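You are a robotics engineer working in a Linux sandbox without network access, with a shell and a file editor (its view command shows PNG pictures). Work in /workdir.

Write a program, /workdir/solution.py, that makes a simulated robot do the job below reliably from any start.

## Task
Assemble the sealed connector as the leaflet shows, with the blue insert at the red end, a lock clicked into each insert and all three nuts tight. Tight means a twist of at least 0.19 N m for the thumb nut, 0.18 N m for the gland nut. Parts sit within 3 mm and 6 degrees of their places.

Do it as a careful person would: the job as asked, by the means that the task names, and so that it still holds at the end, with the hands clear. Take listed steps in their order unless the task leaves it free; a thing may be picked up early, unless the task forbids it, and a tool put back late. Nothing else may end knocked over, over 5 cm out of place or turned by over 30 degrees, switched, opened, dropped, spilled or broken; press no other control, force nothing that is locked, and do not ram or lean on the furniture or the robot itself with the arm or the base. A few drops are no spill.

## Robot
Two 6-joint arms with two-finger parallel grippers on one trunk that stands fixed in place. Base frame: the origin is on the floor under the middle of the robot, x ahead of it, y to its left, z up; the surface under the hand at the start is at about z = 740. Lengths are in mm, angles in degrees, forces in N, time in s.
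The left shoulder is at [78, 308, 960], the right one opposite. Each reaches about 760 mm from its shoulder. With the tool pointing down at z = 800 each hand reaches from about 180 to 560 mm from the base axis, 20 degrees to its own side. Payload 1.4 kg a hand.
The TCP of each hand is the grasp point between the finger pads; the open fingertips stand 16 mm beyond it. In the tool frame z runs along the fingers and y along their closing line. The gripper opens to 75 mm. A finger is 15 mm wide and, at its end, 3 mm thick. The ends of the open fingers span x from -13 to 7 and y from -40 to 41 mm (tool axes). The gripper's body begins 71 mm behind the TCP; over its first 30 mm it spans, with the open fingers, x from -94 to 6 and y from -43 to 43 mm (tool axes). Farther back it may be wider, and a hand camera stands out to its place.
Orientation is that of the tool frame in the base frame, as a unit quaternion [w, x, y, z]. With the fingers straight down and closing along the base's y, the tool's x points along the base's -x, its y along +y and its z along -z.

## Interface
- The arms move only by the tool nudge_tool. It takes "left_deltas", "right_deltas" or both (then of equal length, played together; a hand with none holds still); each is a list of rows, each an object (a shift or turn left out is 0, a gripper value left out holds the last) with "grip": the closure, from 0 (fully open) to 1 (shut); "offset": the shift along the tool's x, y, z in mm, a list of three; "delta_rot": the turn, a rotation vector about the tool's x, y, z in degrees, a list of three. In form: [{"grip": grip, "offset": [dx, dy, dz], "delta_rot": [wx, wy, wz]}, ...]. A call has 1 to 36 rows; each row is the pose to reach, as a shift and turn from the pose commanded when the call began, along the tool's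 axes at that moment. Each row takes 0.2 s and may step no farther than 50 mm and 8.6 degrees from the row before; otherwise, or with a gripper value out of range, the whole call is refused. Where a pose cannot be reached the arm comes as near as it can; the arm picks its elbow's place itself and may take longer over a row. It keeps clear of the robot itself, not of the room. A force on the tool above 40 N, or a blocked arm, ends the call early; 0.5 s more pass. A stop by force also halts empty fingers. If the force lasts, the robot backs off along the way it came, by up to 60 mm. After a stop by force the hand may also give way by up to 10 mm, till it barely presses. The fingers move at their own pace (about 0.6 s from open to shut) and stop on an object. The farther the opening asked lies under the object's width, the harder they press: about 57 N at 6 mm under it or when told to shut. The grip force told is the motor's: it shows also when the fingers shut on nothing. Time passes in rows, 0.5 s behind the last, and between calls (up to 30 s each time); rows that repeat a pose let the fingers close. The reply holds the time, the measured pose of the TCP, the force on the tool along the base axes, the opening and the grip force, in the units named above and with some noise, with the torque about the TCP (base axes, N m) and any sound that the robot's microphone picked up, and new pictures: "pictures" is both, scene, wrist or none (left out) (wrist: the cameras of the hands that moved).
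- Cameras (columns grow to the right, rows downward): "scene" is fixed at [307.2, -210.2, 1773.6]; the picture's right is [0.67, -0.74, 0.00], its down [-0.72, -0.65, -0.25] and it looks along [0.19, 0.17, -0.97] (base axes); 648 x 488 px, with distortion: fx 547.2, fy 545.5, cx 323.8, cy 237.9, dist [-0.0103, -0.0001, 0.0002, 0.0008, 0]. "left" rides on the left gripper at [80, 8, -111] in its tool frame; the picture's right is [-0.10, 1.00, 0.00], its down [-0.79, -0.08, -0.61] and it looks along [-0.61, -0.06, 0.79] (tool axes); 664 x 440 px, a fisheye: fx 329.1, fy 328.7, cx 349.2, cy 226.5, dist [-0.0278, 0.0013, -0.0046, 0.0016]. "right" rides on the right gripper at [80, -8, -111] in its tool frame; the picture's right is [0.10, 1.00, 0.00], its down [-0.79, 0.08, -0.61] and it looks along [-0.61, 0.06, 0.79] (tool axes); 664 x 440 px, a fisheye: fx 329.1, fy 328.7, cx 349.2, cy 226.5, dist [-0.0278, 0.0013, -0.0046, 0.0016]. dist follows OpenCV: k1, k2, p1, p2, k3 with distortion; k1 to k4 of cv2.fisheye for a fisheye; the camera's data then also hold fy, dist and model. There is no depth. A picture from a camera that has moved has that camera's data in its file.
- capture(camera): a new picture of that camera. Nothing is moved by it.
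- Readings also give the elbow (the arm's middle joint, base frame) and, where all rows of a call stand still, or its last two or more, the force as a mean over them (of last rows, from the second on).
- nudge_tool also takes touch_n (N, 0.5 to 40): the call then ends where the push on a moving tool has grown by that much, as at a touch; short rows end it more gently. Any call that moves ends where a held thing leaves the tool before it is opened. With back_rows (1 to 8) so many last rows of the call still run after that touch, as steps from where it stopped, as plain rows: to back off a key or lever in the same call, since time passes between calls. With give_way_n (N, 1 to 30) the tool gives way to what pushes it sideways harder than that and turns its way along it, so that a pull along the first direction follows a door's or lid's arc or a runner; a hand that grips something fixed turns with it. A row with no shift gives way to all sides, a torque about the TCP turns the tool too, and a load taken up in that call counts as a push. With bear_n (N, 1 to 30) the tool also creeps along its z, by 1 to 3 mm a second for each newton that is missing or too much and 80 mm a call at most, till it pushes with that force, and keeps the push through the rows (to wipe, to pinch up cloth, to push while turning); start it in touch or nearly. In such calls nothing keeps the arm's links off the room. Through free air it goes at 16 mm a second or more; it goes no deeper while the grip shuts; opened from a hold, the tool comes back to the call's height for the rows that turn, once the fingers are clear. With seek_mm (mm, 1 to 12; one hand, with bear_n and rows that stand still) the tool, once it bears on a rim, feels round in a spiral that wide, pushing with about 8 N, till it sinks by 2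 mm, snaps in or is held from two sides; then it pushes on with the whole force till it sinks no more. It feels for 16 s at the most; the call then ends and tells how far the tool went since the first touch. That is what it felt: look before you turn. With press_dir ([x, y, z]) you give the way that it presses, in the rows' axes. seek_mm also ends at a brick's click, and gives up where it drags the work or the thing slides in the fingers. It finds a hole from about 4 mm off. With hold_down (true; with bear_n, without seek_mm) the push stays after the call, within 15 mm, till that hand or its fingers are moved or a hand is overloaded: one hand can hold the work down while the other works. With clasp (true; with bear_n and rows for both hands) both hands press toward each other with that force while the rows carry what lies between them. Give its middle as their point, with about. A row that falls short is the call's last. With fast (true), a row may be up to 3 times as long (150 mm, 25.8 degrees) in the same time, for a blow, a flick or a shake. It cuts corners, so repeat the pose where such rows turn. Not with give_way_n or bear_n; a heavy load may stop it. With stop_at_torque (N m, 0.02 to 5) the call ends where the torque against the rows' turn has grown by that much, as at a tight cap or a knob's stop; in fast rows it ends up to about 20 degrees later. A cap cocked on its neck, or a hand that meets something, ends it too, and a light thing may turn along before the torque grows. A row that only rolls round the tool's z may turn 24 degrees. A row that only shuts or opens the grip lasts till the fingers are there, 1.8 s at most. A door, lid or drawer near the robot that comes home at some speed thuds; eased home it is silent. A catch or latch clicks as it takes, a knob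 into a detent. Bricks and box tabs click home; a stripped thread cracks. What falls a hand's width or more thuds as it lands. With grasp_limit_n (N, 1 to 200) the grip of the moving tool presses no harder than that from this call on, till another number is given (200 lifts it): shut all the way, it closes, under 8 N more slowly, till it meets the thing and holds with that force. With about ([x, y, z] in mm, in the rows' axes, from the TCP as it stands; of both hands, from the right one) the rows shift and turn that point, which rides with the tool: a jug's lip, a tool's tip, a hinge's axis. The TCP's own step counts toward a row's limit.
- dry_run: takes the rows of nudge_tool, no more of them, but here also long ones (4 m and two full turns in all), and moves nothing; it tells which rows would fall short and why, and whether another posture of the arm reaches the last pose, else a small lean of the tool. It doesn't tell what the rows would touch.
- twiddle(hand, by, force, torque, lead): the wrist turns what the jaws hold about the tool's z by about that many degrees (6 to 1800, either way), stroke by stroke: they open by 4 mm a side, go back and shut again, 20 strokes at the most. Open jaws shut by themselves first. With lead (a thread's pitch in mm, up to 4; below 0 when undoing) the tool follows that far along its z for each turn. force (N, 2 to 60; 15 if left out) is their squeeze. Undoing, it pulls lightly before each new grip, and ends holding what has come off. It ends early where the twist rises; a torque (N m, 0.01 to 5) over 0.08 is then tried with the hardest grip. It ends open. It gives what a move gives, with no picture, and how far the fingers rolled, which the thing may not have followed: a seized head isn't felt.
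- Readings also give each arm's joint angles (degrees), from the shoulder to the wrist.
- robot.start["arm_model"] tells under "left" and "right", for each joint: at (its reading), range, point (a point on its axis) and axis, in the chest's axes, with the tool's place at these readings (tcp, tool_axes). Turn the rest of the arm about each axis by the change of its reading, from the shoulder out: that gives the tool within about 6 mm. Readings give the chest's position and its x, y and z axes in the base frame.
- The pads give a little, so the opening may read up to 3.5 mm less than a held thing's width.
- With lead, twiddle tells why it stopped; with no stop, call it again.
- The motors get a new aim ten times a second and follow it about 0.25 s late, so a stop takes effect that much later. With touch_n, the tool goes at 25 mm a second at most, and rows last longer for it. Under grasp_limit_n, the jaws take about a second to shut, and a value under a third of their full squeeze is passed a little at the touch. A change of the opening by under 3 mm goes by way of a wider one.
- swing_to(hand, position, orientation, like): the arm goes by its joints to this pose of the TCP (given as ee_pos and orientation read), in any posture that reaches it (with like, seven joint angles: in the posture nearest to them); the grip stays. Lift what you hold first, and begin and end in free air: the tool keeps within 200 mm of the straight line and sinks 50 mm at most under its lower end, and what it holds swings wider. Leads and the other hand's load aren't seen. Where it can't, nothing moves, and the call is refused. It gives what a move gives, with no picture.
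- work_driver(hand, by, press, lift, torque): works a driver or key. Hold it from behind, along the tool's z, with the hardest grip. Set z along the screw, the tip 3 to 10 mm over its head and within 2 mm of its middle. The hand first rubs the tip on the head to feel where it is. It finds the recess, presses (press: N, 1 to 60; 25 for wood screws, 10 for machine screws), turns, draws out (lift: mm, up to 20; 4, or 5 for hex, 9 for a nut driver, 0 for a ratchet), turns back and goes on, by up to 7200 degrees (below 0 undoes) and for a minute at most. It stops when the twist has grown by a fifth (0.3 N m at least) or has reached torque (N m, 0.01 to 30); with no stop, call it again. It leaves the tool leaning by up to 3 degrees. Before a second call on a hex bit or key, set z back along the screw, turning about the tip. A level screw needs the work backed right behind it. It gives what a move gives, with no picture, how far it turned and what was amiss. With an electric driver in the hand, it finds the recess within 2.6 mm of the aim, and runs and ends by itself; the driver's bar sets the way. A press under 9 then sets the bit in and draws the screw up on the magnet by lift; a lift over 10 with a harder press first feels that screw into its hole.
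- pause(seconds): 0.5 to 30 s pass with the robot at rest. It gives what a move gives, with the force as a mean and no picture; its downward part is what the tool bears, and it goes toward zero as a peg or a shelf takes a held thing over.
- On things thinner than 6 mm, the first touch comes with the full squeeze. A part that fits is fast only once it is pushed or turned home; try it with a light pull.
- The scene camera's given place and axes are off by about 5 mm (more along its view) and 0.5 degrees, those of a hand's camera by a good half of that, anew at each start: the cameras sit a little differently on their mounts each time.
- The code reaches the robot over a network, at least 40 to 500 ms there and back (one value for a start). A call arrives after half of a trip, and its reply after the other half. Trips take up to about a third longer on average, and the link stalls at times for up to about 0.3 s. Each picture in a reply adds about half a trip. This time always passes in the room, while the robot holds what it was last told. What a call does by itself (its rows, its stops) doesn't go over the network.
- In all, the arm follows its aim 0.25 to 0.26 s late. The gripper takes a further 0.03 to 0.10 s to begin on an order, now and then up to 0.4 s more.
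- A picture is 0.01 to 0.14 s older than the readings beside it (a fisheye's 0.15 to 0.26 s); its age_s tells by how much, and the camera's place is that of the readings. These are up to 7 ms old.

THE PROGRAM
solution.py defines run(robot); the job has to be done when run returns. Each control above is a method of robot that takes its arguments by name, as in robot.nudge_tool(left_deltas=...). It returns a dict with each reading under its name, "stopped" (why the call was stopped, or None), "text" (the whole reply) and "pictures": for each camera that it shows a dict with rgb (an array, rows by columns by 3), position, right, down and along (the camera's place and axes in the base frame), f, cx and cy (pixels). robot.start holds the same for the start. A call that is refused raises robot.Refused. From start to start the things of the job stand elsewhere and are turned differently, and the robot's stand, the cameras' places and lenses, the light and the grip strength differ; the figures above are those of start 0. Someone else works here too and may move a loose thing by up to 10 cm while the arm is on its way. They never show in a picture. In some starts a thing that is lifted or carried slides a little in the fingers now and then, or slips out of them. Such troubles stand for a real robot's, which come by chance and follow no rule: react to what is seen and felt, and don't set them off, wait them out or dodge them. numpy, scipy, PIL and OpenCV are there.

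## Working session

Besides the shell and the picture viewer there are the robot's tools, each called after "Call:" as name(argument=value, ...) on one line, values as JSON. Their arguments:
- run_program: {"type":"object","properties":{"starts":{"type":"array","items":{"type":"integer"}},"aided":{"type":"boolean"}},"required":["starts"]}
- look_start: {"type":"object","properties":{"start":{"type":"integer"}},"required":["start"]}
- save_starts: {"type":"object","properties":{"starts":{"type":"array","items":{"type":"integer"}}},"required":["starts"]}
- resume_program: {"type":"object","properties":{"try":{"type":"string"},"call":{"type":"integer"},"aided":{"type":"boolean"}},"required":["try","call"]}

Start 0 reads:
time_s: 0.0
left_ee_pos: [284.3, 426.5, 974.4]
left_orientation: [0.0, -0.002, 1.0, 0.003]
left_wrist_force: [0.4, 0.5, 0.3]
left_ft_torque: [-0.04, 0.01, 0.02]
left_grip_width: 75.0
left_gripper_force: 0.1
left_joint angles: [-25.1, 5.1, 0.0, 100.5, 74.1, 90.4, -24.9]
left_elbow: [99.9, 318.1, 1223.0]
right_ee_pos: [296.2, -154.0, 977.3]
right_orientation: [-0.001, -0.001, 1.0, 0.001]
right_wrist_force: [-0.2, 0.1, -0.2]
right_ft_torque: [0.02, -0.08, 0.04]
right_grip_width: 75.0
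right_gripper_force: 0.0
right_joint angles: [27.5, 9.6, 0.0, 94.8, 75.7, 89.9, 27.5]
right_elbow: [117.1, -270.0, 1219.9]
chest position: [0.0, 0.0, 959.8]
chest axes: [[1.0, -0.0004, 0.0], [0.0004, 1.0, 0.0], [0.0, 0.0, 1.0]]
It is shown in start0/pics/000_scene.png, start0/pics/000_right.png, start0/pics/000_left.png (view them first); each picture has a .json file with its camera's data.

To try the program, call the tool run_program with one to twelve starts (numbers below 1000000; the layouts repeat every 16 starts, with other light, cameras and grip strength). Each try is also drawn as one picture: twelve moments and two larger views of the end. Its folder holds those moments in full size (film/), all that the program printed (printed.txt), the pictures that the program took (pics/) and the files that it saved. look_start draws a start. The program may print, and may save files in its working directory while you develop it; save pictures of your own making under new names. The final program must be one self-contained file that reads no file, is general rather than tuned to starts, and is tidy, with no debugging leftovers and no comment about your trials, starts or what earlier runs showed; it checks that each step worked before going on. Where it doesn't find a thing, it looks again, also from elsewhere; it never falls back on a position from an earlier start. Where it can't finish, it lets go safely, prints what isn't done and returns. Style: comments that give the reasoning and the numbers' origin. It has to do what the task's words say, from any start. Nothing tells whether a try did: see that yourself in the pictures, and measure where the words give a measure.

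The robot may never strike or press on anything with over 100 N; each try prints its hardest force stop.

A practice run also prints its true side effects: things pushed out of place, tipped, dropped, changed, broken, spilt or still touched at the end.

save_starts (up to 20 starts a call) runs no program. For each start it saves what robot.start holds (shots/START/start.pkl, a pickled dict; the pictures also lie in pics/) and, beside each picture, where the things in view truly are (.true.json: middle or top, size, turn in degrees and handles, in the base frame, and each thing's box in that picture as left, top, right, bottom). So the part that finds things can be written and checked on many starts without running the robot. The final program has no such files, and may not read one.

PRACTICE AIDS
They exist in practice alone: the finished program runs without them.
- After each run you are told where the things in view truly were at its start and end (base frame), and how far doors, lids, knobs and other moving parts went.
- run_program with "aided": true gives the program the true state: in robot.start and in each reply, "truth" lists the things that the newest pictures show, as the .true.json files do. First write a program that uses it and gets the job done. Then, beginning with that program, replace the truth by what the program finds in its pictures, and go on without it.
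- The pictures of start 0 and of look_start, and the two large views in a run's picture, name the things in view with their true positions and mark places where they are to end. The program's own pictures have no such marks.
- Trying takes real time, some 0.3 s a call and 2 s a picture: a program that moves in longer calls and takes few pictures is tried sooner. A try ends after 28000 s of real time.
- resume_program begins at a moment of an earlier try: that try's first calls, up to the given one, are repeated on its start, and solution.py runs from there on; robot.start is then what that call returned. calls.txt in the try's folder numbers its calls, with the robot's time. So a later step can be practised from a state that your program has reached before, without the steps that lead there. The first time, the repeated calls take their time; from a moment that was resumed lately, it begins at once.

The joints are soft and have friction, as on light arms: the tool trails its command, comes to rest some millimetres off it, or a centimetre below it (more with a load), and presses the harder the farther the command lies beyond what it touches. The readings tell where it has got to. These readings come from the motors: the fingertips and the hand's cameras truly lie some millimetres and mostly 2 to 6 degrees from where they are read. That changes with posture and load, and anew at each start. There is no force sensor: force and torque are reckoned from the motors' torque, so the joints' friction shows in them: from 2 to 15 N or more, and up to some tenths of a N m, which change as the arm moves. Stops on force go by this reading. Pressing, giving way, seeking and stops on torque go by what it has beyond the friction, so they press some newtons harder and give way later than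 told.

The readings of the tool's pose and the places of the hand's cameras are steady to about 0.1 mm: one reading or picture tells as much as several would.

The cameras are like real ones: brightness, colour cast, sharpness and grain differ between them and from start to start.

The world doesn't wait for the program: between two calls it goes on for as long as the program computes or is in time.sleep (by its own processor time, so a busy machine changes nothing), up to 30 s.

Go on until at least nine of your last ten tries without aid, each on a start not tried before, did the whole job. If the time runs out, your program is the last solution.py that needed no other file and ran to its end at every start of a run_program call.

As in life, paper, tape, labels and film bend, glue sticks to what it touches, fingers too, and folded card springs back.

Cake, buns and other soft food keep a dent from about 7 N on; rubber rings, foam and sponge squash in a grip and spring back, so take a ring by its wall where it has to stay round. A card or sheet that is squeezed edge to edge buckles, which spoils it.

```bash
cd /workdir; ls -laR . | head -50; cat start0/pics/*.json; nproc; free -g; python3 -V
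```

```text
.:
total 16
drwxr-xr-x  4 agent agent 4096 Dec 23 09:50 .
drwxr-xr-x 22 root  root  4096 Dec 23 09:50 ..
drwxr-xr-x  2 agent agent 4096 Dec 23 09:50 pics
drwxr-xr-x  3 agent agent 4096 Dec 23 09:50 start0

./pics:
total 8
drwxr-xr-x 2 agent agent 4096 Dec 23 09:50 .
drwxr-xr-x 4 agent agent 4096 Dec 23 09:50 ..

./start0:
total 12
drwxr-xr-x 3 agent agent 4096 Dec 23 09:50 .
drwxr-xr-x 4 agent agent 4096 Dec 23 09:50 ..
drwxr-xr-x 2 agent agent 4096 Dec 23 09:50 pics

./start0/pics:
total 1368
drwxr-xr-x 2 agent agent   4096 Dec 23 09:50 .
drwxr-xr-x 3 agent agent   4096 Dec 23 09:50 ..
-rw-r--r-- 1 agent agent    273 Jan  1  1970 000_left.json
-rw-r--r-- 1 agent agent 435881 Jan  1  1970 000_left.png
-rw-r--r-- 1 agent agent    273 Jan  1  1970 000_right.json
-rw-r--r-- 1 agent agent 456800 Jan  1  1970 000_right.png
-rw-r--r-- 1 agent agent    276 Jan  1  1970 000_scene.json
-rw-r--r-- 1 agent agent 483243 Jan  1  1970 000_scene.png
{"position": [204.4, 433.3, 1086.1], "right": [0.0931, 0.9956, 0.0086], "down": [0.7873, -0.0789, 0.6115], "along": [0.6095, -0.0502, -0.7912], "f": 329.1, "cx": 349.2, "cy": 226.5, "fy": 328.7, "dist": [-0.0278, 0.0013, -0.0046, 0.0016], "model": "fisheye", "age_s": 0.22}{"position": [215.9, -162.6, 1088.1], "right": [-0.0995, 0.995, 0.0018], "down": [0.7881, 0.0777, 0.6106], "along": [0.6074, 0.0622, -0.7919], "f": 329.1, "cx": 349.2, "cy": 226.5, "fy": 328.7, "dist": [-0.0278, 0.0013, -0.0046, 0.0016], "model": "fisheye", "age_s": 0.179}{"position": [307.2, -210.2, 1773.6], "right": [0.6711, -0.7414, 0.0], "down": [-0.7175, -0.6496, -0.2514], "along": [0.1864, 0.1687, -0.9679], "f": 547.2, "cx": 323.8, "cy": 237.9, "fy": 545.5, "dist": [-0.0103, -0.0001, 0.0002, 0.0008, 0], "model": "radial", "age_s": 0.017}2
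               total        used        free      shared  buff/cache   available
Mem:               3           0           3           0           0           3
Swap:              0           0           0
Python 3.13.15
```

View /workdir/start0/pics/000_scene.png

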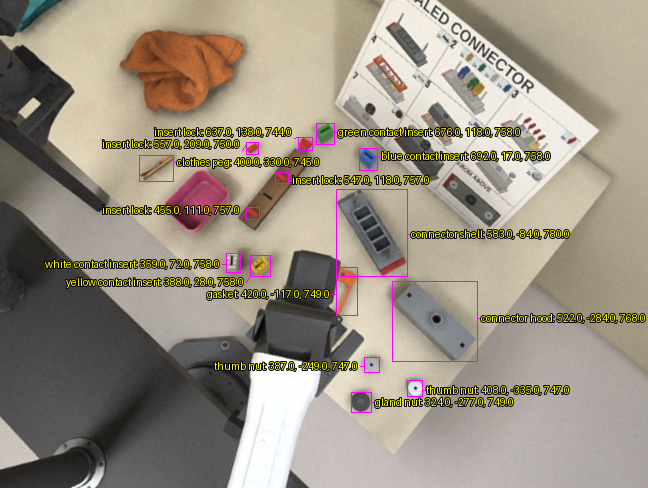

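View /workdir/start0/pics/000_right.png

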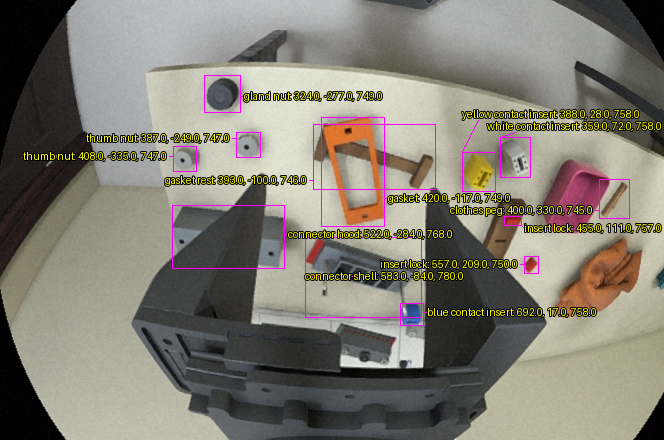

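View /workdir/start0/pics/000_left.png

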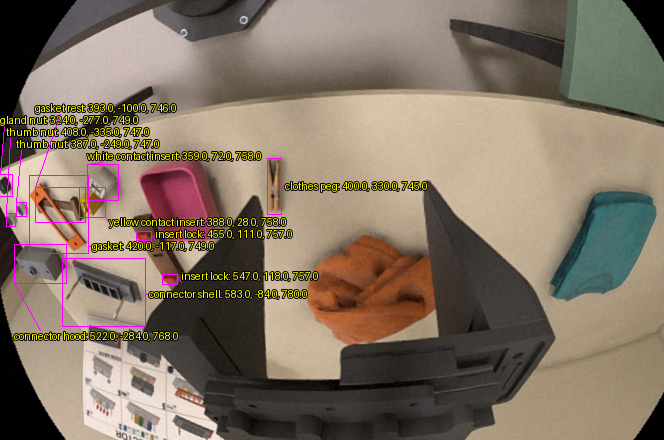

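Call:
save_starts(starts=[0,1,2,3,4,5,6,7,8,9,10,11,12,13,14,15])

```text
shots/0: start.pkl, pics/000_scene.true.json, pics/000_right.true.json, pics/000_left.true.json
shots/1: start.pkl, pics/000_scene.true.json, pics/000_right.true.json, pics/000_left.true.json
shots/2: start.pkl, pics/000_scene.true.json, pics/000_right.true.json, pics/000_left.true.json
shots/3: start.pkl, pics/000_scene.true.json, pics/000_right.true.json, pics/000_left.true.json
shots/4: start.pkl, pics/000_scene.true.json, pics/000_right.true.json, pics/000_left.true.json
shots/5: start.pkl, pics/000_scene.true.json, pics/000_right.true.json, pics/000_left.true.json
shots/6: start.pkl, pics/000_scene.true.json, pics/000_right.true.json, pics/000_left.true.json
shots/7: start.pkl, pics/000_scene.true.json, pics/000_right.true.json, pics/000_left.true.json
shots/8: start.pkl, pics/000_scene.true.json, pics/000_right.true.json, pics/000_left.true.json
shots/9: start.pkl, pics/000_scene.true.json, pics/000_right.true.json, pics/000_left.true.json
shots/10: start.pkl, pics/000_scene.true.json, pics/000_right.true.json, pics/000_left.true.json
shots/11: start.pkl, pics/000_scene.true.json, pics/000_right.true.json, pics/000_left.true.json
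shots/12: start.pkl, pics/000_scene.true.json, pics/000_right.true.json, pics/000_left.true.json
shots/13: start.pkl, pics/000_scene.true.json, pics/000_right.true.json, pics/000_left.true.json
shots/14: start.pkl, pics/000_scene.true.json, pics/000_right.true.json, pics/000_left.true.json
shots/15: start.pkl, pics/000_scene.true.json, pics/000_right.true.json, pics/000_left.true.json
```

```bash
cd /workdir; ls -R shots/0; cat shots/0/pics/000_scene.true.json; echo; python3 -c "
import pickle
s=pickle.load(open('shots/0/start.pkl','rb'))
for k,v in s.items():
    if k=='pictures':
        for c,p in v.items():
            print(c,{a:(b if a!='rgb' else b.shape) for a,b in p.items()})
    else: print(k,repr(v))
"; pip list 2>/dev/null
```

```text
shots/0:
pics
start.pkl

shots/0/pics:
000_left.json
000_left.png
000_left.true.json
000_right.json
000_right.png
000_right.true.json
000_scene.json
000_scene.png
000_scene.true.json
{"time_s": 0.0, "things": [{"name": "connector shell", "centre": [583.0, -84.0, 780.0], "size": [176.0, 56.0, 81.0], "yaw": 71.0, "tilt": 0, "foot_top_z": [740.0, 821.0], "box": [336, 189, 407, 276]}, {"name": "blue contact insert", "centre": [692.0, 17.0, 758.0], "size": [19.0, 30.0, 36.0], "yaw": 180.0, "tilt": 0, "foot_top_z": [740.0, 776.0], "box": [359, 148, 377, 170]}, {"name": "white contact insert", "centre": [359.0, 72.0, 758.0], "size": [19.0, 30.0, 36.0], "yaw": -51.0, "tilt": 0, "foot_top_z": [740.0, 776.0], "box": [226, 253, 240, 272]}, {"name": "green contact insert", "centre": [676.0, 118.0, 758.0], "size": [19.0, 30.0, 36.0], "yaw": 74.0, "tilt": 0, "foot_top_z": [740.0, 776.0], "box": [316, 123, 334, 144]}, {"name": "yellow contact insert", "centre": [388.0, 28.0, 758.0], "size": [19.0, 30.0, 36.0], "yaw": -97.0, "tilt": 0, "foot_top_z":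 [740.0, 776.0], "box": [250, 255, 270, 276]}, {"name": "gasket", "centre": [420.0, -117.0, 749.0], "size": [150.0, 52.0, 5.0], "yaw": 16.0, "tilt": 6, "foot_top_z": [740.0, 759.0], "box": [336, 267, 357, 315]}, {"name": "connector hood", "centre": [522.0, -284.0, 768.0], "size": [150.0, 52.0, 57.0], "yaw": 87.0, "tilt": 0, "foot_top_z": [740.0, 797.0], "box": [392, 281, 477, 361]}, {"name": "insert lock", "centre": [455.0, 111.0, 757.0], "size": [8.0, 24.0, 20.0], "yaw": 5.0, "tilt": 0, "foot_top_z": [747.0, 767.0], "box": [246, 207, 259, 219]}, {"name": "insert lock", "centre": [557.0, 209.0, 750.0], "size": [8.0, 24.0, 20.0], "yaw": -104.0, "tilt": 0, "foot_top_z": [740.0, 760.0], "box": [246, 142, 258, 154]}, {"name": "insert lock", "centre": [547.0, 118.0, 757.0], "size": [8.0, 24.0, 20.0], "yaw": 5.0, "tilt": 0, "foot_top_z": [747.0, 767.0], "box": [275, 172, 288, 183]}, {"name": "insert lock", "centre": [637.0, 138.0, 744.0], "size": [8.0, 24.0, 20.0], "yaw": -176.0, "tilt": 90, "foot_top_z": [740.0, 748.0], "box": [298, 137, 312, 150]}, {"name": "thumb nut", "centre": [387.0, -249.0, 747.0], "size": [26.0, 26.0, 14.0], "yaw": 130.0, "tilt": 0, "foot_top_z": [740.0, 754.0], "box": [364, 357, 379, 372]}, {"name": "thumb nut", "centre": [408.0, -335.0, 747.0], "size": [26.0, 26.0, 14.0], "yaw": -165.0, "tilt": 0, "foot_top_z": [740.0, 754.0], "box": [407, 380, 422, 396]}, {"name": "gland nut", "centre": [324.0, -277.0, 749.0], "size": [34.0, 34.0, 19.0], "yaw": 158.0, "tilt": 0, "foot_top_z": [740.0, 759.0], "box": [351, 392, 371, 412]}, {"name": "gasket rest", "centre": [393.0, -100.0, 746.0], "size": [136.0, 44.0, 12.0], "yaw": -102.0, "tilt": 0, "foot_top_z": [740.0, 752.0]}, {"name": "clothes peg", "centre": [400.0, 330.0, 745.0], "size": [72.0, 12.0, 10.0], "yaw":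 -10.0, "tilt": 0, "foot_top_z": [740.0, 750.0], "box": [139, 155, 173, 181]}]}
stopped None
text 'time_s: 0.0\nleft_ee_pos: [284.3, 426.5, 974.4]\nleft_orientation: [0.0, -0.002, 1.0, 0.003]\nleft_wrist_force: [0.4, 0.5, 0.3]\nleft_ft_torque: [-0.04, 0.01, 0.02]\nleft_grip_width: 75.0\nleft_gripper_force: 0.1\nleft_joint angles: [-25.1, 5.1, 0.0, 100.5, 74.1, 90.4, -24.9]\nleft_elbow: [99.9, 318.1, 1223.0]\nright_ee_pos: [296.2, -154.0, 977.3]\nright_orientation: [-0.001, -0.001, 1.0, 0.001]\nright_wrist_force: [-0.2, 0.1, -0.2]\nright_ft_torque: [0.02, -0.08, 0.04]\nright_grip_width: 75.0\nright_gripper_force: 0.0\nright_joint angles: [27.5, 9.6, 0.0, 94.8, 75.7, 89.9, 27.5]\nright_elbow: [117.1, -270.0, 1219.9]\nchest position: [0.0, 0.0, 959.8]\nchest axes: [[1.0, -0.0004, 0.0], [0.0004, 1.0, 0.0], [0.0, 0.0, 1.0]]'
time_s 0.0
left_ee_pos [284.3, 426.5, 974.4]
left_orientation [0.0, -0.002, 1.0, 0.003]
left_wrist_force [0.4, 0.5, 0.3]
left_ft_torque [-0.04, 0.01, 0.02]
left_grip_width 75.0
left_gripper_force 0.1
left_joint angles [-25.1, 5.1, 0.0, 100.5, 74.1, 90.4, -24.9]
left_elbow [99.9, 318.1, 1223.0]
right_ee_pos [296.2, -154.0, 977.3]
right_orientation [-0.001, -0.001, 1.0, 0.001]
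right_wrist_force [-0.2, 0.1, -0.2]
right_ft_torque [0.02, -0.08, 0.04]
right_grip_width 75.0
right_gripper_force 0.0
right_joint angles [27.5, 9.6, 0.0, 94.8, 75.7, 89.9, 27.5]
right_elbow [117.1, -270.0, 1219.9]
chest position [0.0, 0.0, 959.8]
chest axes [[1.0, -0.0004, 0.0], [0.0004, 1.0, 0.0], [0.0, 0.0, 1.0]]
scene {'position': array([ 307.2, -210.2, 1773.6]), 'right': array([ 0.6711, -0.7414,  0.    ]), 'down': array([-0.7175, -0.6496, -0.2514]), 'along': array([ 0.1864,  0.1687, -0.9679]), 'f': 547.2, 'cx': 323.8, 'cy': 237.9, 'fy': 545.5, 'dist': array([-0.0103, -0.0001,  0.0002,  0.0008,  0.    ]), 'model': 'radial', 'age_s': 0.017, 'rgb': (488, 648, 3)}
right {'position': array([ 215.9, -162.6, 1088.1]), 'right': array([-0.0995,  0.995 ,  0.0018]), 'down': array([0.7881, 0.0777, 0.6106]), 'along': array([ 0.6074,  0.0622, -0.7919]), 'f': 329.1, 'cx': 349.2, 'cy': 226.5, 'fy': 328.7, 'dist': array([-0.0278,  0.0013, -0.0046,  0.0016]), 'model': 'fisheye', 'age_s': 0.179, 'rgb': (440, 664, 3)}
left {'position': array([ 204.4,  433.3, 1086.1]), 'right': array([0.0931, 0.9956, 0.0086]), 'down': array([ 0.7873, -0.0789,  0.6115]), 'along': array([ 0.6095, -0.0502, -0.7912]), 'f': 329.1, 'cx': 349.2, 'cy': 226.5, 'fy': 328.7, 'dist': array([-0.0278,  0.0013, -0.0046,  0.0016]), 'model': 'fisheye', 'age_s': 0.22, 'rgb': (440, 664, 3)}
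arm_model {'left': {'at': [-25.07, 5.11, 0.0, 100.53, 74.14, 90.39, -24.86], 'range': [[-148.0, 173.0], [-88.0, 118.0], [0.0, 0.0], [2.0, 175.0], [-88.0, 88.0], [2.0, 178.0], [-118.0, 118.0]], 'point': [[60.0, 300.0, -40.9], [78.1, 308.5, 0.0], [78.1, 308.5, 0.0], [99.4, 318.4, 263.0], [327.8, 425.2, 254.7], [363.8, 442.1, 180.9], [328.1, 425.6, 145.4]], 'axis': [[0.0, 0.0, -1.0], [-0.4237, 0.9058, 0.0], [0.0, 0.0, 0.0], [-0.4237, 0.9058, 0.0], [-0.4237, 0.9058, 0.0], [0.9058, 0.4237, 0.004], [-0.0008, -0.0078, 1.0]], 'slides': [False, False, False, False, False, False, False], 'tcp': [284.2, 426.5, 14.4], 'tool_axes': [[-1.0, -0.0036, -0.0008], [-0.0036, 1.0, 0.0078], [0.0008, 0.0078, -1.0]]}, 'right': {'at': [27.54, 9.6, 0.0, 94.79, 75.65, 89.91, 27.46], 'range': [[-148.0, 173.0], [-88.0, 118.0], [0.0, 0.0], [2.0, 175.0], [-88.0, 88.0], [2.0, 178.0], [-118.0, 118.0]], 'point': [[60.0, -300.0, -40.9], [77.7, -290.7, 0.0], [77.7, -290.7, 0.0], [116.8, -270.4, 260.3], [340.4, -153.7, 257.5], [375.4, -135.5, 183.5], [340.3, -153.7, 148.2]], 'axis': [[0.0, 0.0, 1.0], [-0.4624, 0.8867, 0.0], [0.0, 0.0, 0.0], [-0.4624, 0.8867, 0.0], [-0.4624, 0.8867, 0.0], [-0.8867, -0.4624, 0.0007], [-0.0014, 0.0011, -1.0]], 'slides': [False, False, False, False, False, False, False], 'tcp': [296.1, -153.7, 17.3], 'tool_axes': [[-1.0, -0.0014, 0.0014], [-0.0014, 1.0, 0.0011], [-0.0014, 0.0011, -1.0]]}}
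```

```bash
cd /workdir; python3 -c "
import numpy,scipy,cv2,PIL; print(numpy.__version__,scipy.__version__,cv2.__version__,PIL.__version__)
try:
    import matplotlib; print('mpl')
except Exception as e: print(e)
from PIL import Image
for b in range(4):
    im=Image.new('RGB',(1296,976))
    for i in range(4):
        im.paste(Image.open(f'shots/{b*4+i}/pics/000_scene.png'),((i%2)*648,(i//2)*488))
    im.save(f'/tmp/m{b}.png')
"; which gcc g++ cc; python3 -c "import torch" ; python3 -c "import sklearn"; python3 -c "import numba"
```

```text
2.3.5 1.16.1 4.12.0 12.3.0
No module named 'matplotlib'which: no gcc in (/usr/local/sbin:/usr/local/bin:/usr/sbin:/usr/bin:/sbin:/bin)
which: no g++ in (/usr/local/sbin:/usr/local/bin:/usr/sbin:/usr/bin:/sbin:/bin)
which: no cc in (/usr/local/sbin:/usr/local/bin:/usr/sbin:/usr/bin:/sbin:/bin)
Traceback (most recent call last):
  File "<string>", line 1, in <module>
    import torch
ModuleNotFoundError: No module named 'torch'
Traceback (most recent call last):
  File "<string>", line 1, in <module>
    import sklearn
ModuleNotFoundError: No module named 'sklearn'
Traceback (most recent call last):
  File "<string>", line 1, in <module>
    import numba
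ModuleNotFoundError: No module named 'numba'
```

View /tmp/m0.png

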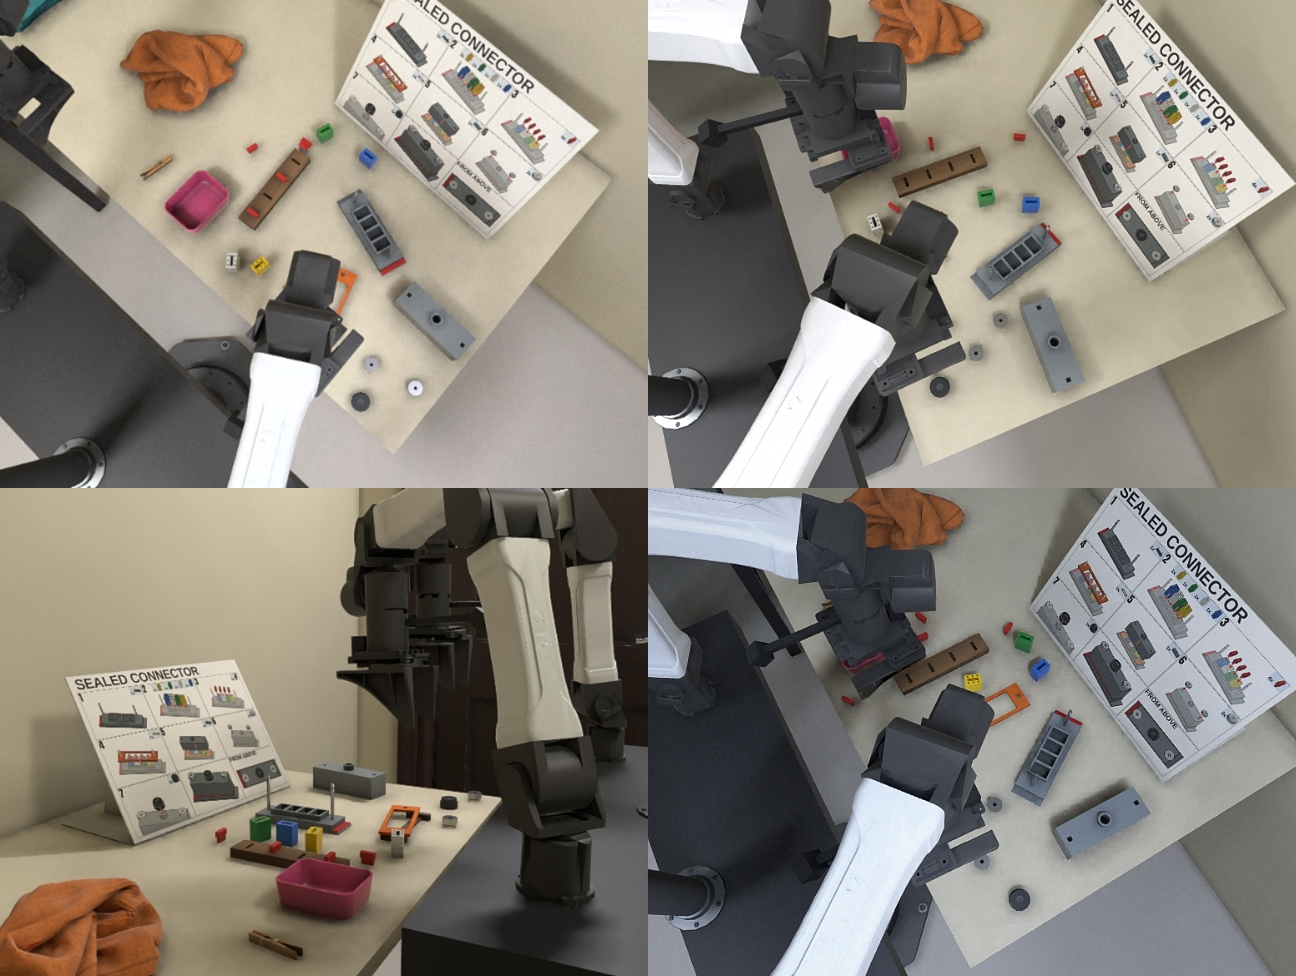

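View /tmp/m1.png

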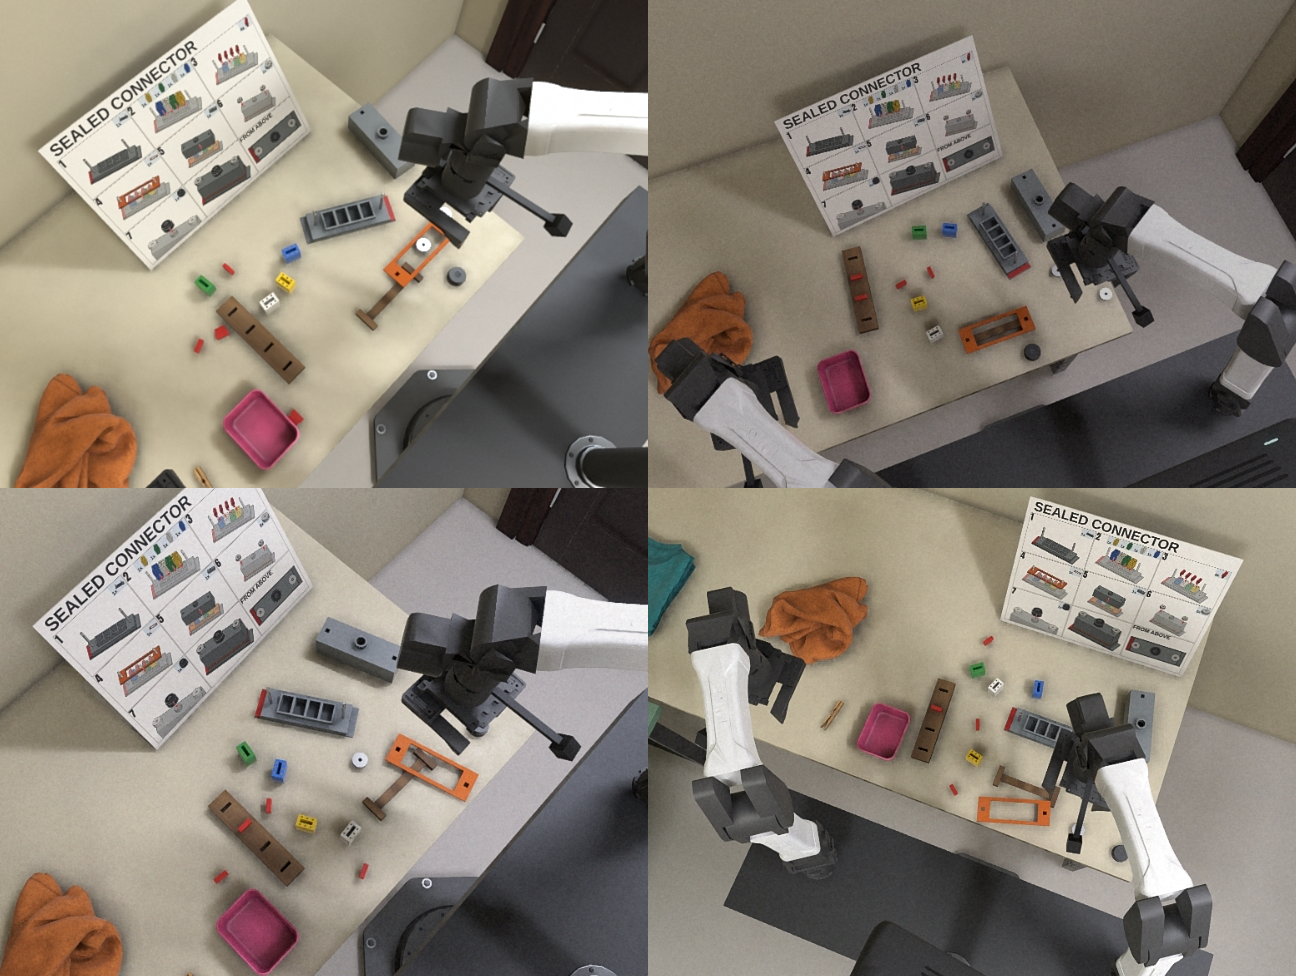

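View /tmp/m2.png

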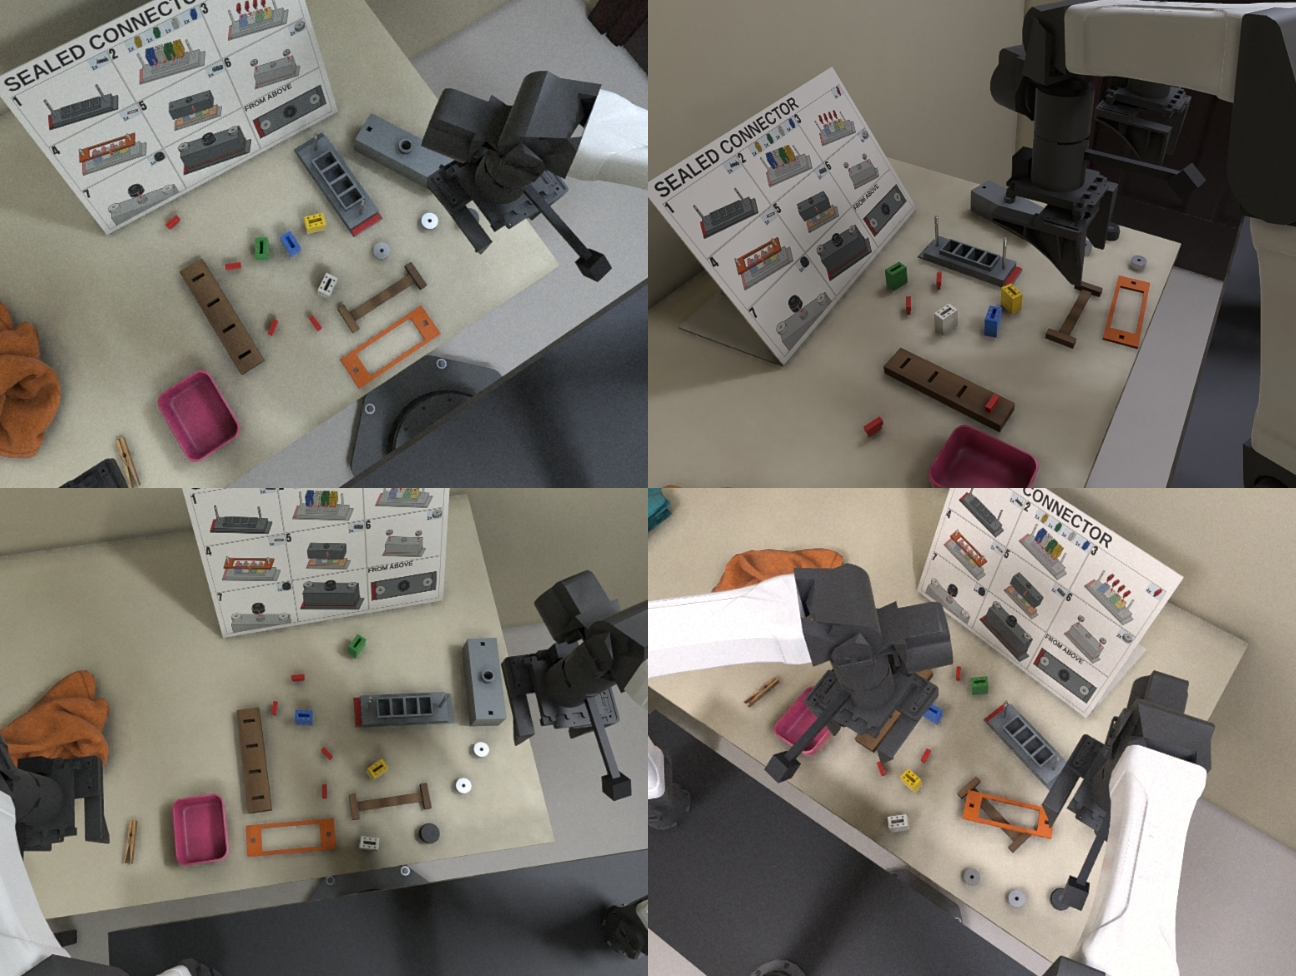

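View /tmp/m3.png

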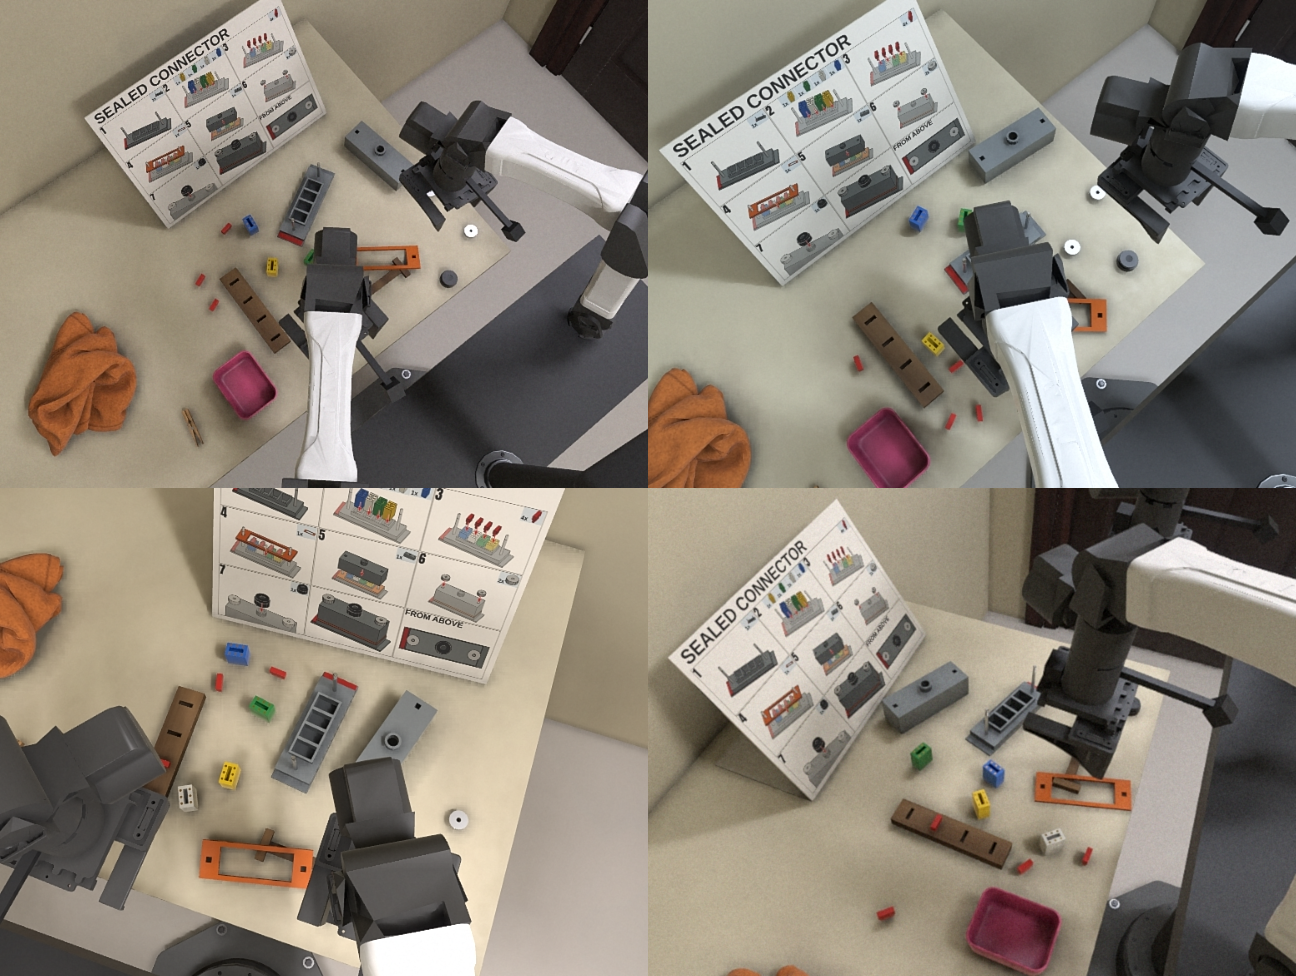

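```bash
cd /workdir; cat > /tmp/ls.py <<'E'
import json,pickle
for s in range(16):
    T={}
    for c in ['scene','left','right']:
        for t in json.load(open(f'shots/{s}/pics/000_{c}.true.json'))['things']:
            T[(t['name'],tuple(t['centre']))]=t
    st=pickle.load(open(f'shots/{s}/start.pkl','rb'))
    print('==',s,'L',st['left_ee_pos'],'R',st['right_ee_pos'],'chest',st['chest position'],'cam',st['pictures']['scene']['position'],st['pictures']['scene']['f'], 'wf',st['pictures']['right']['f'])
    print('   '+'; '.join(f"{k[0].replace(' contact insert','').replace('connector ','').replace('insert ','')} {[int(x) for x in k[1]]} y{int(t['yaw'])}"+(f" t{t['tilt']}" if t['tilt'] else '') for k,t in sorted(T.items())))
E
python3 /tmp/ls.py
```

```text
== 0 L [284.3, 426.5, 974.4] R [296.2, -154.0, 977.3] chest [0.0, 0.0, 959.8] cam [ 307.2 -210.2 1773.6] 547.2 wf 329.1
   blue [692, 17, 758] y180; clothes peg [400, 330, 745] y-10; hood [522, -284, 768] y87; shell [583, -84, 780] y71; gasket [420, -117, 749] y16 t6; gasket rest [393, -100, 746] y-102; gland nut [324, -277, 749] y158; green [676, 118, 758] y74; lock [455, 111, 757] y5; lock [547, 118, 757] y5; lock [557, 209, 750] y-104; lock [637, 138, 744] y-176 t90; thumb nut [387, -249, 747] y130; thumb nut [408, -335, 747] y-165; white [359, 72, 758] y-51; yellow [388, 28, 758] y-97
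== 1 L [273.5, 192.4, 1034.0] R [264.7, -66.6, 1019.8] chest [0.1, -0.0, 960.1] cam [ 343.2 -184.1 1665.7] 521.4 wf 329.1
   blue [592, 123, 758] y-113; hood [518, -129, 768] y88; shell [527, 37, 780] y-164; gasket [333, 88, 745] y22 t6; gasket rest [353, 35, 746] y-90; gland nut [315, -122, 749] y-80; green [520, 168, 758] y81; lock [352, 216, 750] y29; lock [422, 168, 750] y99; lock [465, 319, 750] y168; lock [634, 268, 750] y60; peg tub [350, 355, 760] y-90; thumb nut [393, -93, 747] y-33; thumb nut [455, -57, 747] y-134; white [309, 193, 758] y179; yellow [374, 173, 758] y-79
== 2 L [266.8, 58.6, 977.6] R [287.9, -168.5, 999.3] chest [0.0, -0.1, 960.0] cam [ -15.   924.1 1120.6] 658.6 wf 329.1
   blue [501, 39, 758] y-90; hood [542, -286, 768] y168; shell [533, -62, 780] y0; gasket [366, -119, 754] y102; gasket rest [353, -115, 746] y-90; gland nut [323, -269, 749] y28; green [550, 41, 758] y-20; lock [352, 58, 750] y-90; lock [391, 107, 757] y0; lock [483, 107, 757] y0; lock [605, 76, 750] y-177; peg tub [350, 205, 760] y-90; thumb nut [292, -343, 747] y-35; thumb nut [293, -170, 747] y-168; white [326, 2, 758] y19; yellow [447, 49, 758] y9
== 3 L [297.6, 150.8, 977.2] R [253.1, -102.0, 1011.9] chest [0.1, 0.0, 960.2] cam [ 273.5 -230.8 1659.4] 539.4 wf 329.1
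   blue [610, 99, 758] y-80; hood [544, -193, 768] y178; shell [537, -47, 780] y-149; gasket [488, 79, 742] y-180; gland nut [365, -230, 749] y-76; green [616, 164, 758] y37; lock [273, 222, 750] y34; lock [453, 273, 750] y89; lock [472, 314, 750] y22; lock [607, 209, 750] y-62; lock rack [460, 207, 748] y-90; peg tub [350, 305, 760] y-90; thumb nut [342, -148, 747] y135; thumb nut [409, -77, 747] y179; white [287, 96, 758] y84; yellow [489, 138, 758] y-110
== 4 L [269.6, 454.0, 1010.5] R [311.6, -120.7, 977.4] chest [-0.1, -0.1, 960.1] cam [ 242.6  256.3 1756.5] 574.8 wf 329.1
   blue [535, 55, 758] y161; clothes peg [350, 430, 745] y-10; hood [575, -236, 768] y-8; shell [512, -73, 780] y60; gasket [369, -118, 755] y-91 t13; gasket rest [353, -15, 746] y-90; gland nut [290, -127, 749] y-17; green [603, 206, 758] y96; lock [325, 255, 744] y95 t90; lock [523, 243, 744] y-17 t90; lock [531, 287, 750] y-156; lock [598, 155, 750] y93; thumb nut [373, -130, 747] y152; thumb nut [385, -205, 747] y180; white [495, 148, 758] y-9; yellow [502, 102, 758] y99
== 5 L [265.4, 460.8, 1011.3] R [307.8, -129.3, 977.3] chest [0.1, 0.0, 960.0] cam [  81.8  185.1 2075.6] 658.6 wf 329.1
   blue [582, 51, 758] y-28; clothes peg [350, 480, 745] y-10; hood [568, -149, 768] y7; shell [529, -42, 780] y11; gasket [345, 35, 754] y-91; gasket rest [345, 35, 746] y-91; gland nut [277, -16, 749] y-42; green [600, 114, 758] y163; lock [505, 187, 750] y-170; lock [505, 274, 757] y-6; lock [509, 120, 750] y95; lock [551, 269, 757] y-6; thumb nut [336, -206, 747] y66; thumb nut [418, -133, 747] y96; white [379, 157, 758] y-172; yellow [451, 165, 758] y-3
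== 6 L [276.0, 440.5, 1014.5] R [302.7, -140.2, 977.2] chest [0.1, 0.1, 959.7] cam [ 248.2  214.7 1768.9] 630.1 wf 329.1
   blue [509, 53, 758] y32; clothes peg [350, 380, 745] y-10; hood [564, -204, 768] y19; shell [554, -58, 780] y-148; gasket [331, -131, 750] y16 t9; gasket rest [351, -74, 746] y-92; gland nut [321, -244, 749] y-82; green [570, 70, 758] y-101; lock [296, 76, 750] y22; lock [453, 239, 750] y173; lock [480, 106, 750] y43; lock [483, 157, 757] y0; thumb nut [400, -229, 747] y-118; thumb nut [426, -56, 747] y-86; white [353, 47, 758] y5; yellow [414, 86, 758] y-62
== 7 L [258.0, 462.7, 1025.6] R [319.2, -98.7, 976.4] chest [-0.1, -0.1, 960.1] cam [  91.3    6.6 2111.9] 658.6 wf 329.1
   blue [559, 34, 758] y-78; clothes peg [350, 430, 745] y-10; hood [553, -192, 768] y-168; shell [480, -15, 780] y-90; gasket [294, -8, 749] y107 t5; gasket rest [353, -15, 746] y-90; gland nut [291, -241, 749] y149; green [554, 172, 758] y38; lock [290, 124, 750] y140; lock [440, 128, 750] y110; lock [440, 222, 757] y3; lock [630, 175, 750] y-122; thumb nut [305, -144, 747] y-140; thumb nut [381, -155, 747] y-85; white [531, 121, 758] y69; yellow [368, 108, 758] y-13
== 8 L [248.4, 475.6, 976.4] R [320.2, -95.6, 977.4] chest [0.2, 0.0, 960.1] cam [ 274.5  197.9 1742.4] 658.6 wf 329.1
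   blue [496, 111, 758] y-90; clothes peg [350, 480, 745] y-10; hood [526, -120, 768] y28; shell [545, -7, 780] y1; gasket [284, 66, 742] y91; gasket rest [353, 35, 746] y-90; gland nut [384, -148, 749] y-97; green [513, 152, 758] y-122; lock [373, 144, 750] y93; lock [402, 201, 750] y-144; lock [515, 203, 750] y-24; lock [626, 246, 750] y-169; thumb nut [413, -94, 747] y-116; thumb nut [414, -4, 747] y-55; white [411, 98, 758] y-149; yellow [505, 61, 758] y-19
== 9 L [315.1, 112.5, 977.1] R [298.1, -148.5, 977.6] chest [-0.1, -0.2, 960.0] cam [ 196.6  630.5 1387.2] 579.3 wf 329.1
   blue [451, 75, 758] y13; hood [551, -193, 768] y-16; shell [555, -44, 780] y0; gasket [283, -63, 742] y-82; gasket rest [353, -15, 746] y-90; gland nut [367, -240, 749] y-97; green [635, 60, 758] y163; lock [386, 209, 757] y-3; lock [505, 305, 750] y159; lock [572, 29, 750] y-152; lock [585, 101, 750] y-147; lock rack [455, 206, 748] y-93; thumb nut [298, -178, 747] y44; thumb nut [394, -174, 747] y86; white [515, 105, 758] y-18; yellow [448, 18, 758] y-118
== 10 L [283.5, 428.9, 974.4] R [332.7, -212.1, 977.5] chest [0.1, 0.1, 960.0] cam [ 195.2  110.1 1712. ] 565.6 wf 329.1
   blue [469, 110, 758] y169; clothes peg [300, 430, 745] y-10; hood [486, -215, 768] y-7; shell [462, -68, 780] y-96; gasket [268, 161, 742] y86; gland nut [240, -71, 749] y-141; green [589, -4, 758] y45; lock [335, 93, 750] y-99; lock [400, 79, 750] y123; lock [496, 159, 750] y75; lock [547, 110, 750] y177; peg tub [300, 305, 760] y-90; thumb nut [310, -144, 747] y-113; thumb nut [368, -188, 747] y45; white [238, 33, 758] y165; yellow [358, -2, 758] y-154
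== 11 L [265.8, 65.9, 1008.5] R [323.5, -226.2, 977.3] chest [-0.1, 0.1, 960.2] cam [ 138.9 -180.9 1664.4] 557.2 wf 329.1
   blue [432, 88, 758] y2; hood [488, -253, 768] y1; shell [479, -82, 780] y-106; gasket [353, -121, 754] y-69 t12; gasket rest [341, -99, 746] y-104; gland nut [283, -261, 749] y147; green [524, 49, 758] y40; lock [300, 105, 750] y-35; lock [361, 54, 750] y97; lock [460, 231, 750] y152; lock [526, 96, 750] y-60; lock rack [410, 157, 748] y-90; thumb nut [234, -125, 747] y169; thumb nut [244, -202, 747] y10; white [239, 23, 758] y-139; yellow [310, 47, 758] y172
== 12 L [260.7, 80.3, 1027.1] R [338.3, -202.6, 977.3] chest [0.1, -0.0, 960.2] cam [ 179.8  197.2 2025.1] 658.6 wf 329.1
   blue [605, 62, 758] y-96; hood [566, -239, 768] y9; shell [577, -58, 780] y-60; gasket [391, -108, 749] y54 t15; gasket rest [353, -65, 746] y-90; gland nut [277, -187, 749] y-135; green [473, 7, 758] y18; lock [356, 97, 750] y-131; lock [515, 215, 750] y-156; lock [573, 208, 750] y24; lock [631, 105, 750] y12; peg tub [350, 255, 760] y-90; thumb nut [325, -287, 747] y-123; thumb nut [443, -278, 747] y77; white [377, 44, 758] y-128; yellow [506, 79, 758] y-131
== 13 L [302.4, 143.0, 976.1] R [313.5, -118.5, 976.2] chest [-0.1, -0.3, 960.0] cam [ 263.3  262.7 1713.1] 602.7 wf 329.1
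   blue [614, 89, 758] y22; hood [615, -122, 768] y84; shell [489, 25, 780] y-93; gasket [339, 18, 753] y49 t12; gasket rest [353, 35, 746] y-90; gland nut [333, -131, 749] y166; green [560, 31, 758] y40; lock [307, 217, 750] y-123; lock [325, 258, 750] y-155; lock [383, 199, 750] y-4; lock [486, 313, 750] y73; lock rack [460, 257, 748] y-90; thumb nut [410, -75, 747] y-124; thumb nut [454, -178, 747] y65; white [325, 163, 758] y128; yellow [433, 205, 758] y-82
== 14 L [251.9, 107.3, 1022.3] R [293.5, -159.1, 977.5] chest [-0.2, -0.0, 959.8] cam [ 300.8 -111.6 1653.6] 658.6 wf 329.1
   blue [603, 121, 758] y9; hood [538, -131, 768] y163; shell [533, -23, 780] y173; gasket [329, -6, 749] y103 t15; gasket rest [355, -70, 746] y-92; gland nut [331, -184, 749] y-27; green [535, 58, 758] y169; lock [371, 163, 757] y1; lock [417, 164, 757] y1; lock [556, 132, 750] y-75; lock [596, 56, 750] y-5; peg tub [350, 255, 760] y-90; thumb nut [301, -117, 747] y171; thumb nut [471, -249, 747] y-36; white [383, 111, 758] y117; yellow [430, 68, 758] y-86
== 15 L [305.5, 134.2, 977.2] R [300.1, -144.7, 1007.0] chest [0.1, 0.0, 960.0] cam [ 292.7  574.8 1534.6] 573.7 wf 329.1
   blue [466, 78, 758] y-111; hood [634, -29, 768] y62; shell [487, -56, 780] y72; gasket [326, 46, 745] y16 t6; gasket rest [353, -15, 746] y-90; gland nut [295, -156, 749] y27; green [587, 90, 758] y-19; lock [289, 158, 750] y-4; lock [367, 208, 750] y-31; lock [512, 195, 757] y-2; lock [520, 344, 750] y134; peg tub [350, 305, 760] y-90; thumb nut [358, -212, 747] y176; thumb nut [373, -121, 747] y12; white [342, 158, 758] y-47; yellow [463, 138, 758] y40
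```

```bash
mkdir -p /workdir/dev && cd /workdir && cat > dev/base.py <<'E'
import numpy as np, cv2, pickle, time
from scipy.spatial.transform import Rotation as Rot
def quat2R(q): return Rot.from_quat([q[1],q[2],q[3],q[0]]).as_matrix()
def R2quat(R):
    x,y,z,w=Rot.from_matrix(R).as_quat(); return [float(w),float(x),float(y),float(z)]
def rv(v): return Rot.from_rotvec(np.asarray(v,float),degrees=True).as_matrix()
def logR(R): return Rot.from_matrix(R).as_rotvec(degrees=True)
DOWN=np.diag([-1.,1,-1])
def toolR(yaw,pitch=0,roll=0):
    # pitch>0: fingers point outward (away from the camera side)
    return rv([0,0,yaw])@rv([0,-pitch,0])@rv([roll,0,0])@DOWN
class Ex:
    def __init__(s,robot):
        s.r=robot; s.last=robot.start; s.log=[]
        s.cmd={h:s.pose(h) for h in ('left','right')}
    def pose(s,h): return np.array(s.last[h+'_ee_pos'],float),quat2R(s.last[h+'_orientation'])
    def call(s,name,tag=None,**k):
        r=getattr(s.r,name)(**k)
        if 'time_s' in r and 'left_ee_pos' in r: s.last=r
        elif 'time_s' in r: s.last={**s.last,**r}
        s.log.append((tag,name,k,r))
        return r
    def go(s,h,p,R=None,grip=None,step=30,ang=8,pictures='none',tag=None,hold=1,**k):
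        p0,R0=s.cmd[h]; p=np.array(p,float)
        if R is None: R=R0
        d=R0.T@(p-p0); w=logR(R0.T@R)
        n=max(1,int(np.ceil(max(np.linalg.norm(d)/step,np.linalg.norm(w)/ang))))
        rows=[dict(offset=list(map(float,d*min(i,n)/n)),delta_rot=list(map(float,w*min(i,n)/n))) for i in range(1,n+1+hold)]
        if grip is not None:
            for r in rows: r['grip']=grip
        r=s.call('nudge_tool',tag=tag,**{h+'_deltas':rows},pictures=pictures,**k)
        s.cmd[h]=(p,R)
        pm,Rm=s.pose(h)
        print(tag,h,'cmd',p.round(1),'err',(pm-p).round(1),'rot',logR(Rm@R.T).round(1),'F',r.get(h+'_wrist_force'),'w',r.get(h+'_grip_width'),'stop',r['stopped'],'t',r.get('time_s'))
        if r['stopped']: s.cmd[h]=(pm,Rm)
        return r
    def save(s):
        pickle.dump(s.log,open('log.pkl','wb'))
E
cat > dev/e1.py <<'E'
def run(robot):
    e=Ex(robot)
    try:
        print([k for k in dir(robot) if not k.startswith('_')])
        r=e.go('right',[520,-60,930],toolR(10,60),pictures='both',tag='leaf')
        print(r['text']); print(r.keys())
        r=e.go('right',[640,-60,900],toolR(5,30),pictures='wrist',tag='leaf2')
        r=e.go('right',[560,-60,900],toolR(5,20),pictures='wrist',tag='leaf3')
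        r=e.go('right',[583,-84,850],toolR(0,15),pictures='both',tag='shell')
        r=e.go('right',[560,-84,845],toolR(70,5,-15),pictures='wrist',tag='shell2')
        r=e.go('right',[522,-284,860],toolR(0,0),pictures='wrist',tag='hood')
        r=e.go('right',[387,-249,860],toolR(0,0),tag='x')
        r=e.go('right',[387,-249,780],toolR(0,0),pictures='wrist',tag='nut')
        r=e.go('right',[330,-277,790],toolR(0,0),pictures='wrist',tag='gland')
        r=e.go('right',[420,-117,810],toolR(0,0),pictures='wrist',tag='gasket')
        r=e.go('right',[380,45,810],toolR(40,0),pictures='wrist',tag='inserts')
        r=e.go('right',[300,-200,950],toolR(0,0),tag='x')
        r=e.go('left',[460,111,900],toolR(0,0),tag='x')
        r=e.go('left',[460,111,795],toolR(0,0),pictures='wrist',tag='lock')
        r=e.go('left',[557,209,790],toolR(0,15),pictures='wrist',tag='lock2')
        r=e.go('left',[637,138,800],toolR(-15,30),pictures='both',tag='lock3')
        r=e.call('dry_run',left_deltas=[dict(offset=[0,0,200])]); print(r)
        r=e.call('capture',camera='left'); print({k:v for k,v in r.items() if k!='pictures'})
        r=e.call('pause',seconds=0.5); print(r['text'])
        r=e.go('left',[400,300,950],toolR(0,0),tag='x')
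    finally:
        e.save()
E
cat dev/base.py dev/e1.py > solution.py
```

```text
(no output)
```

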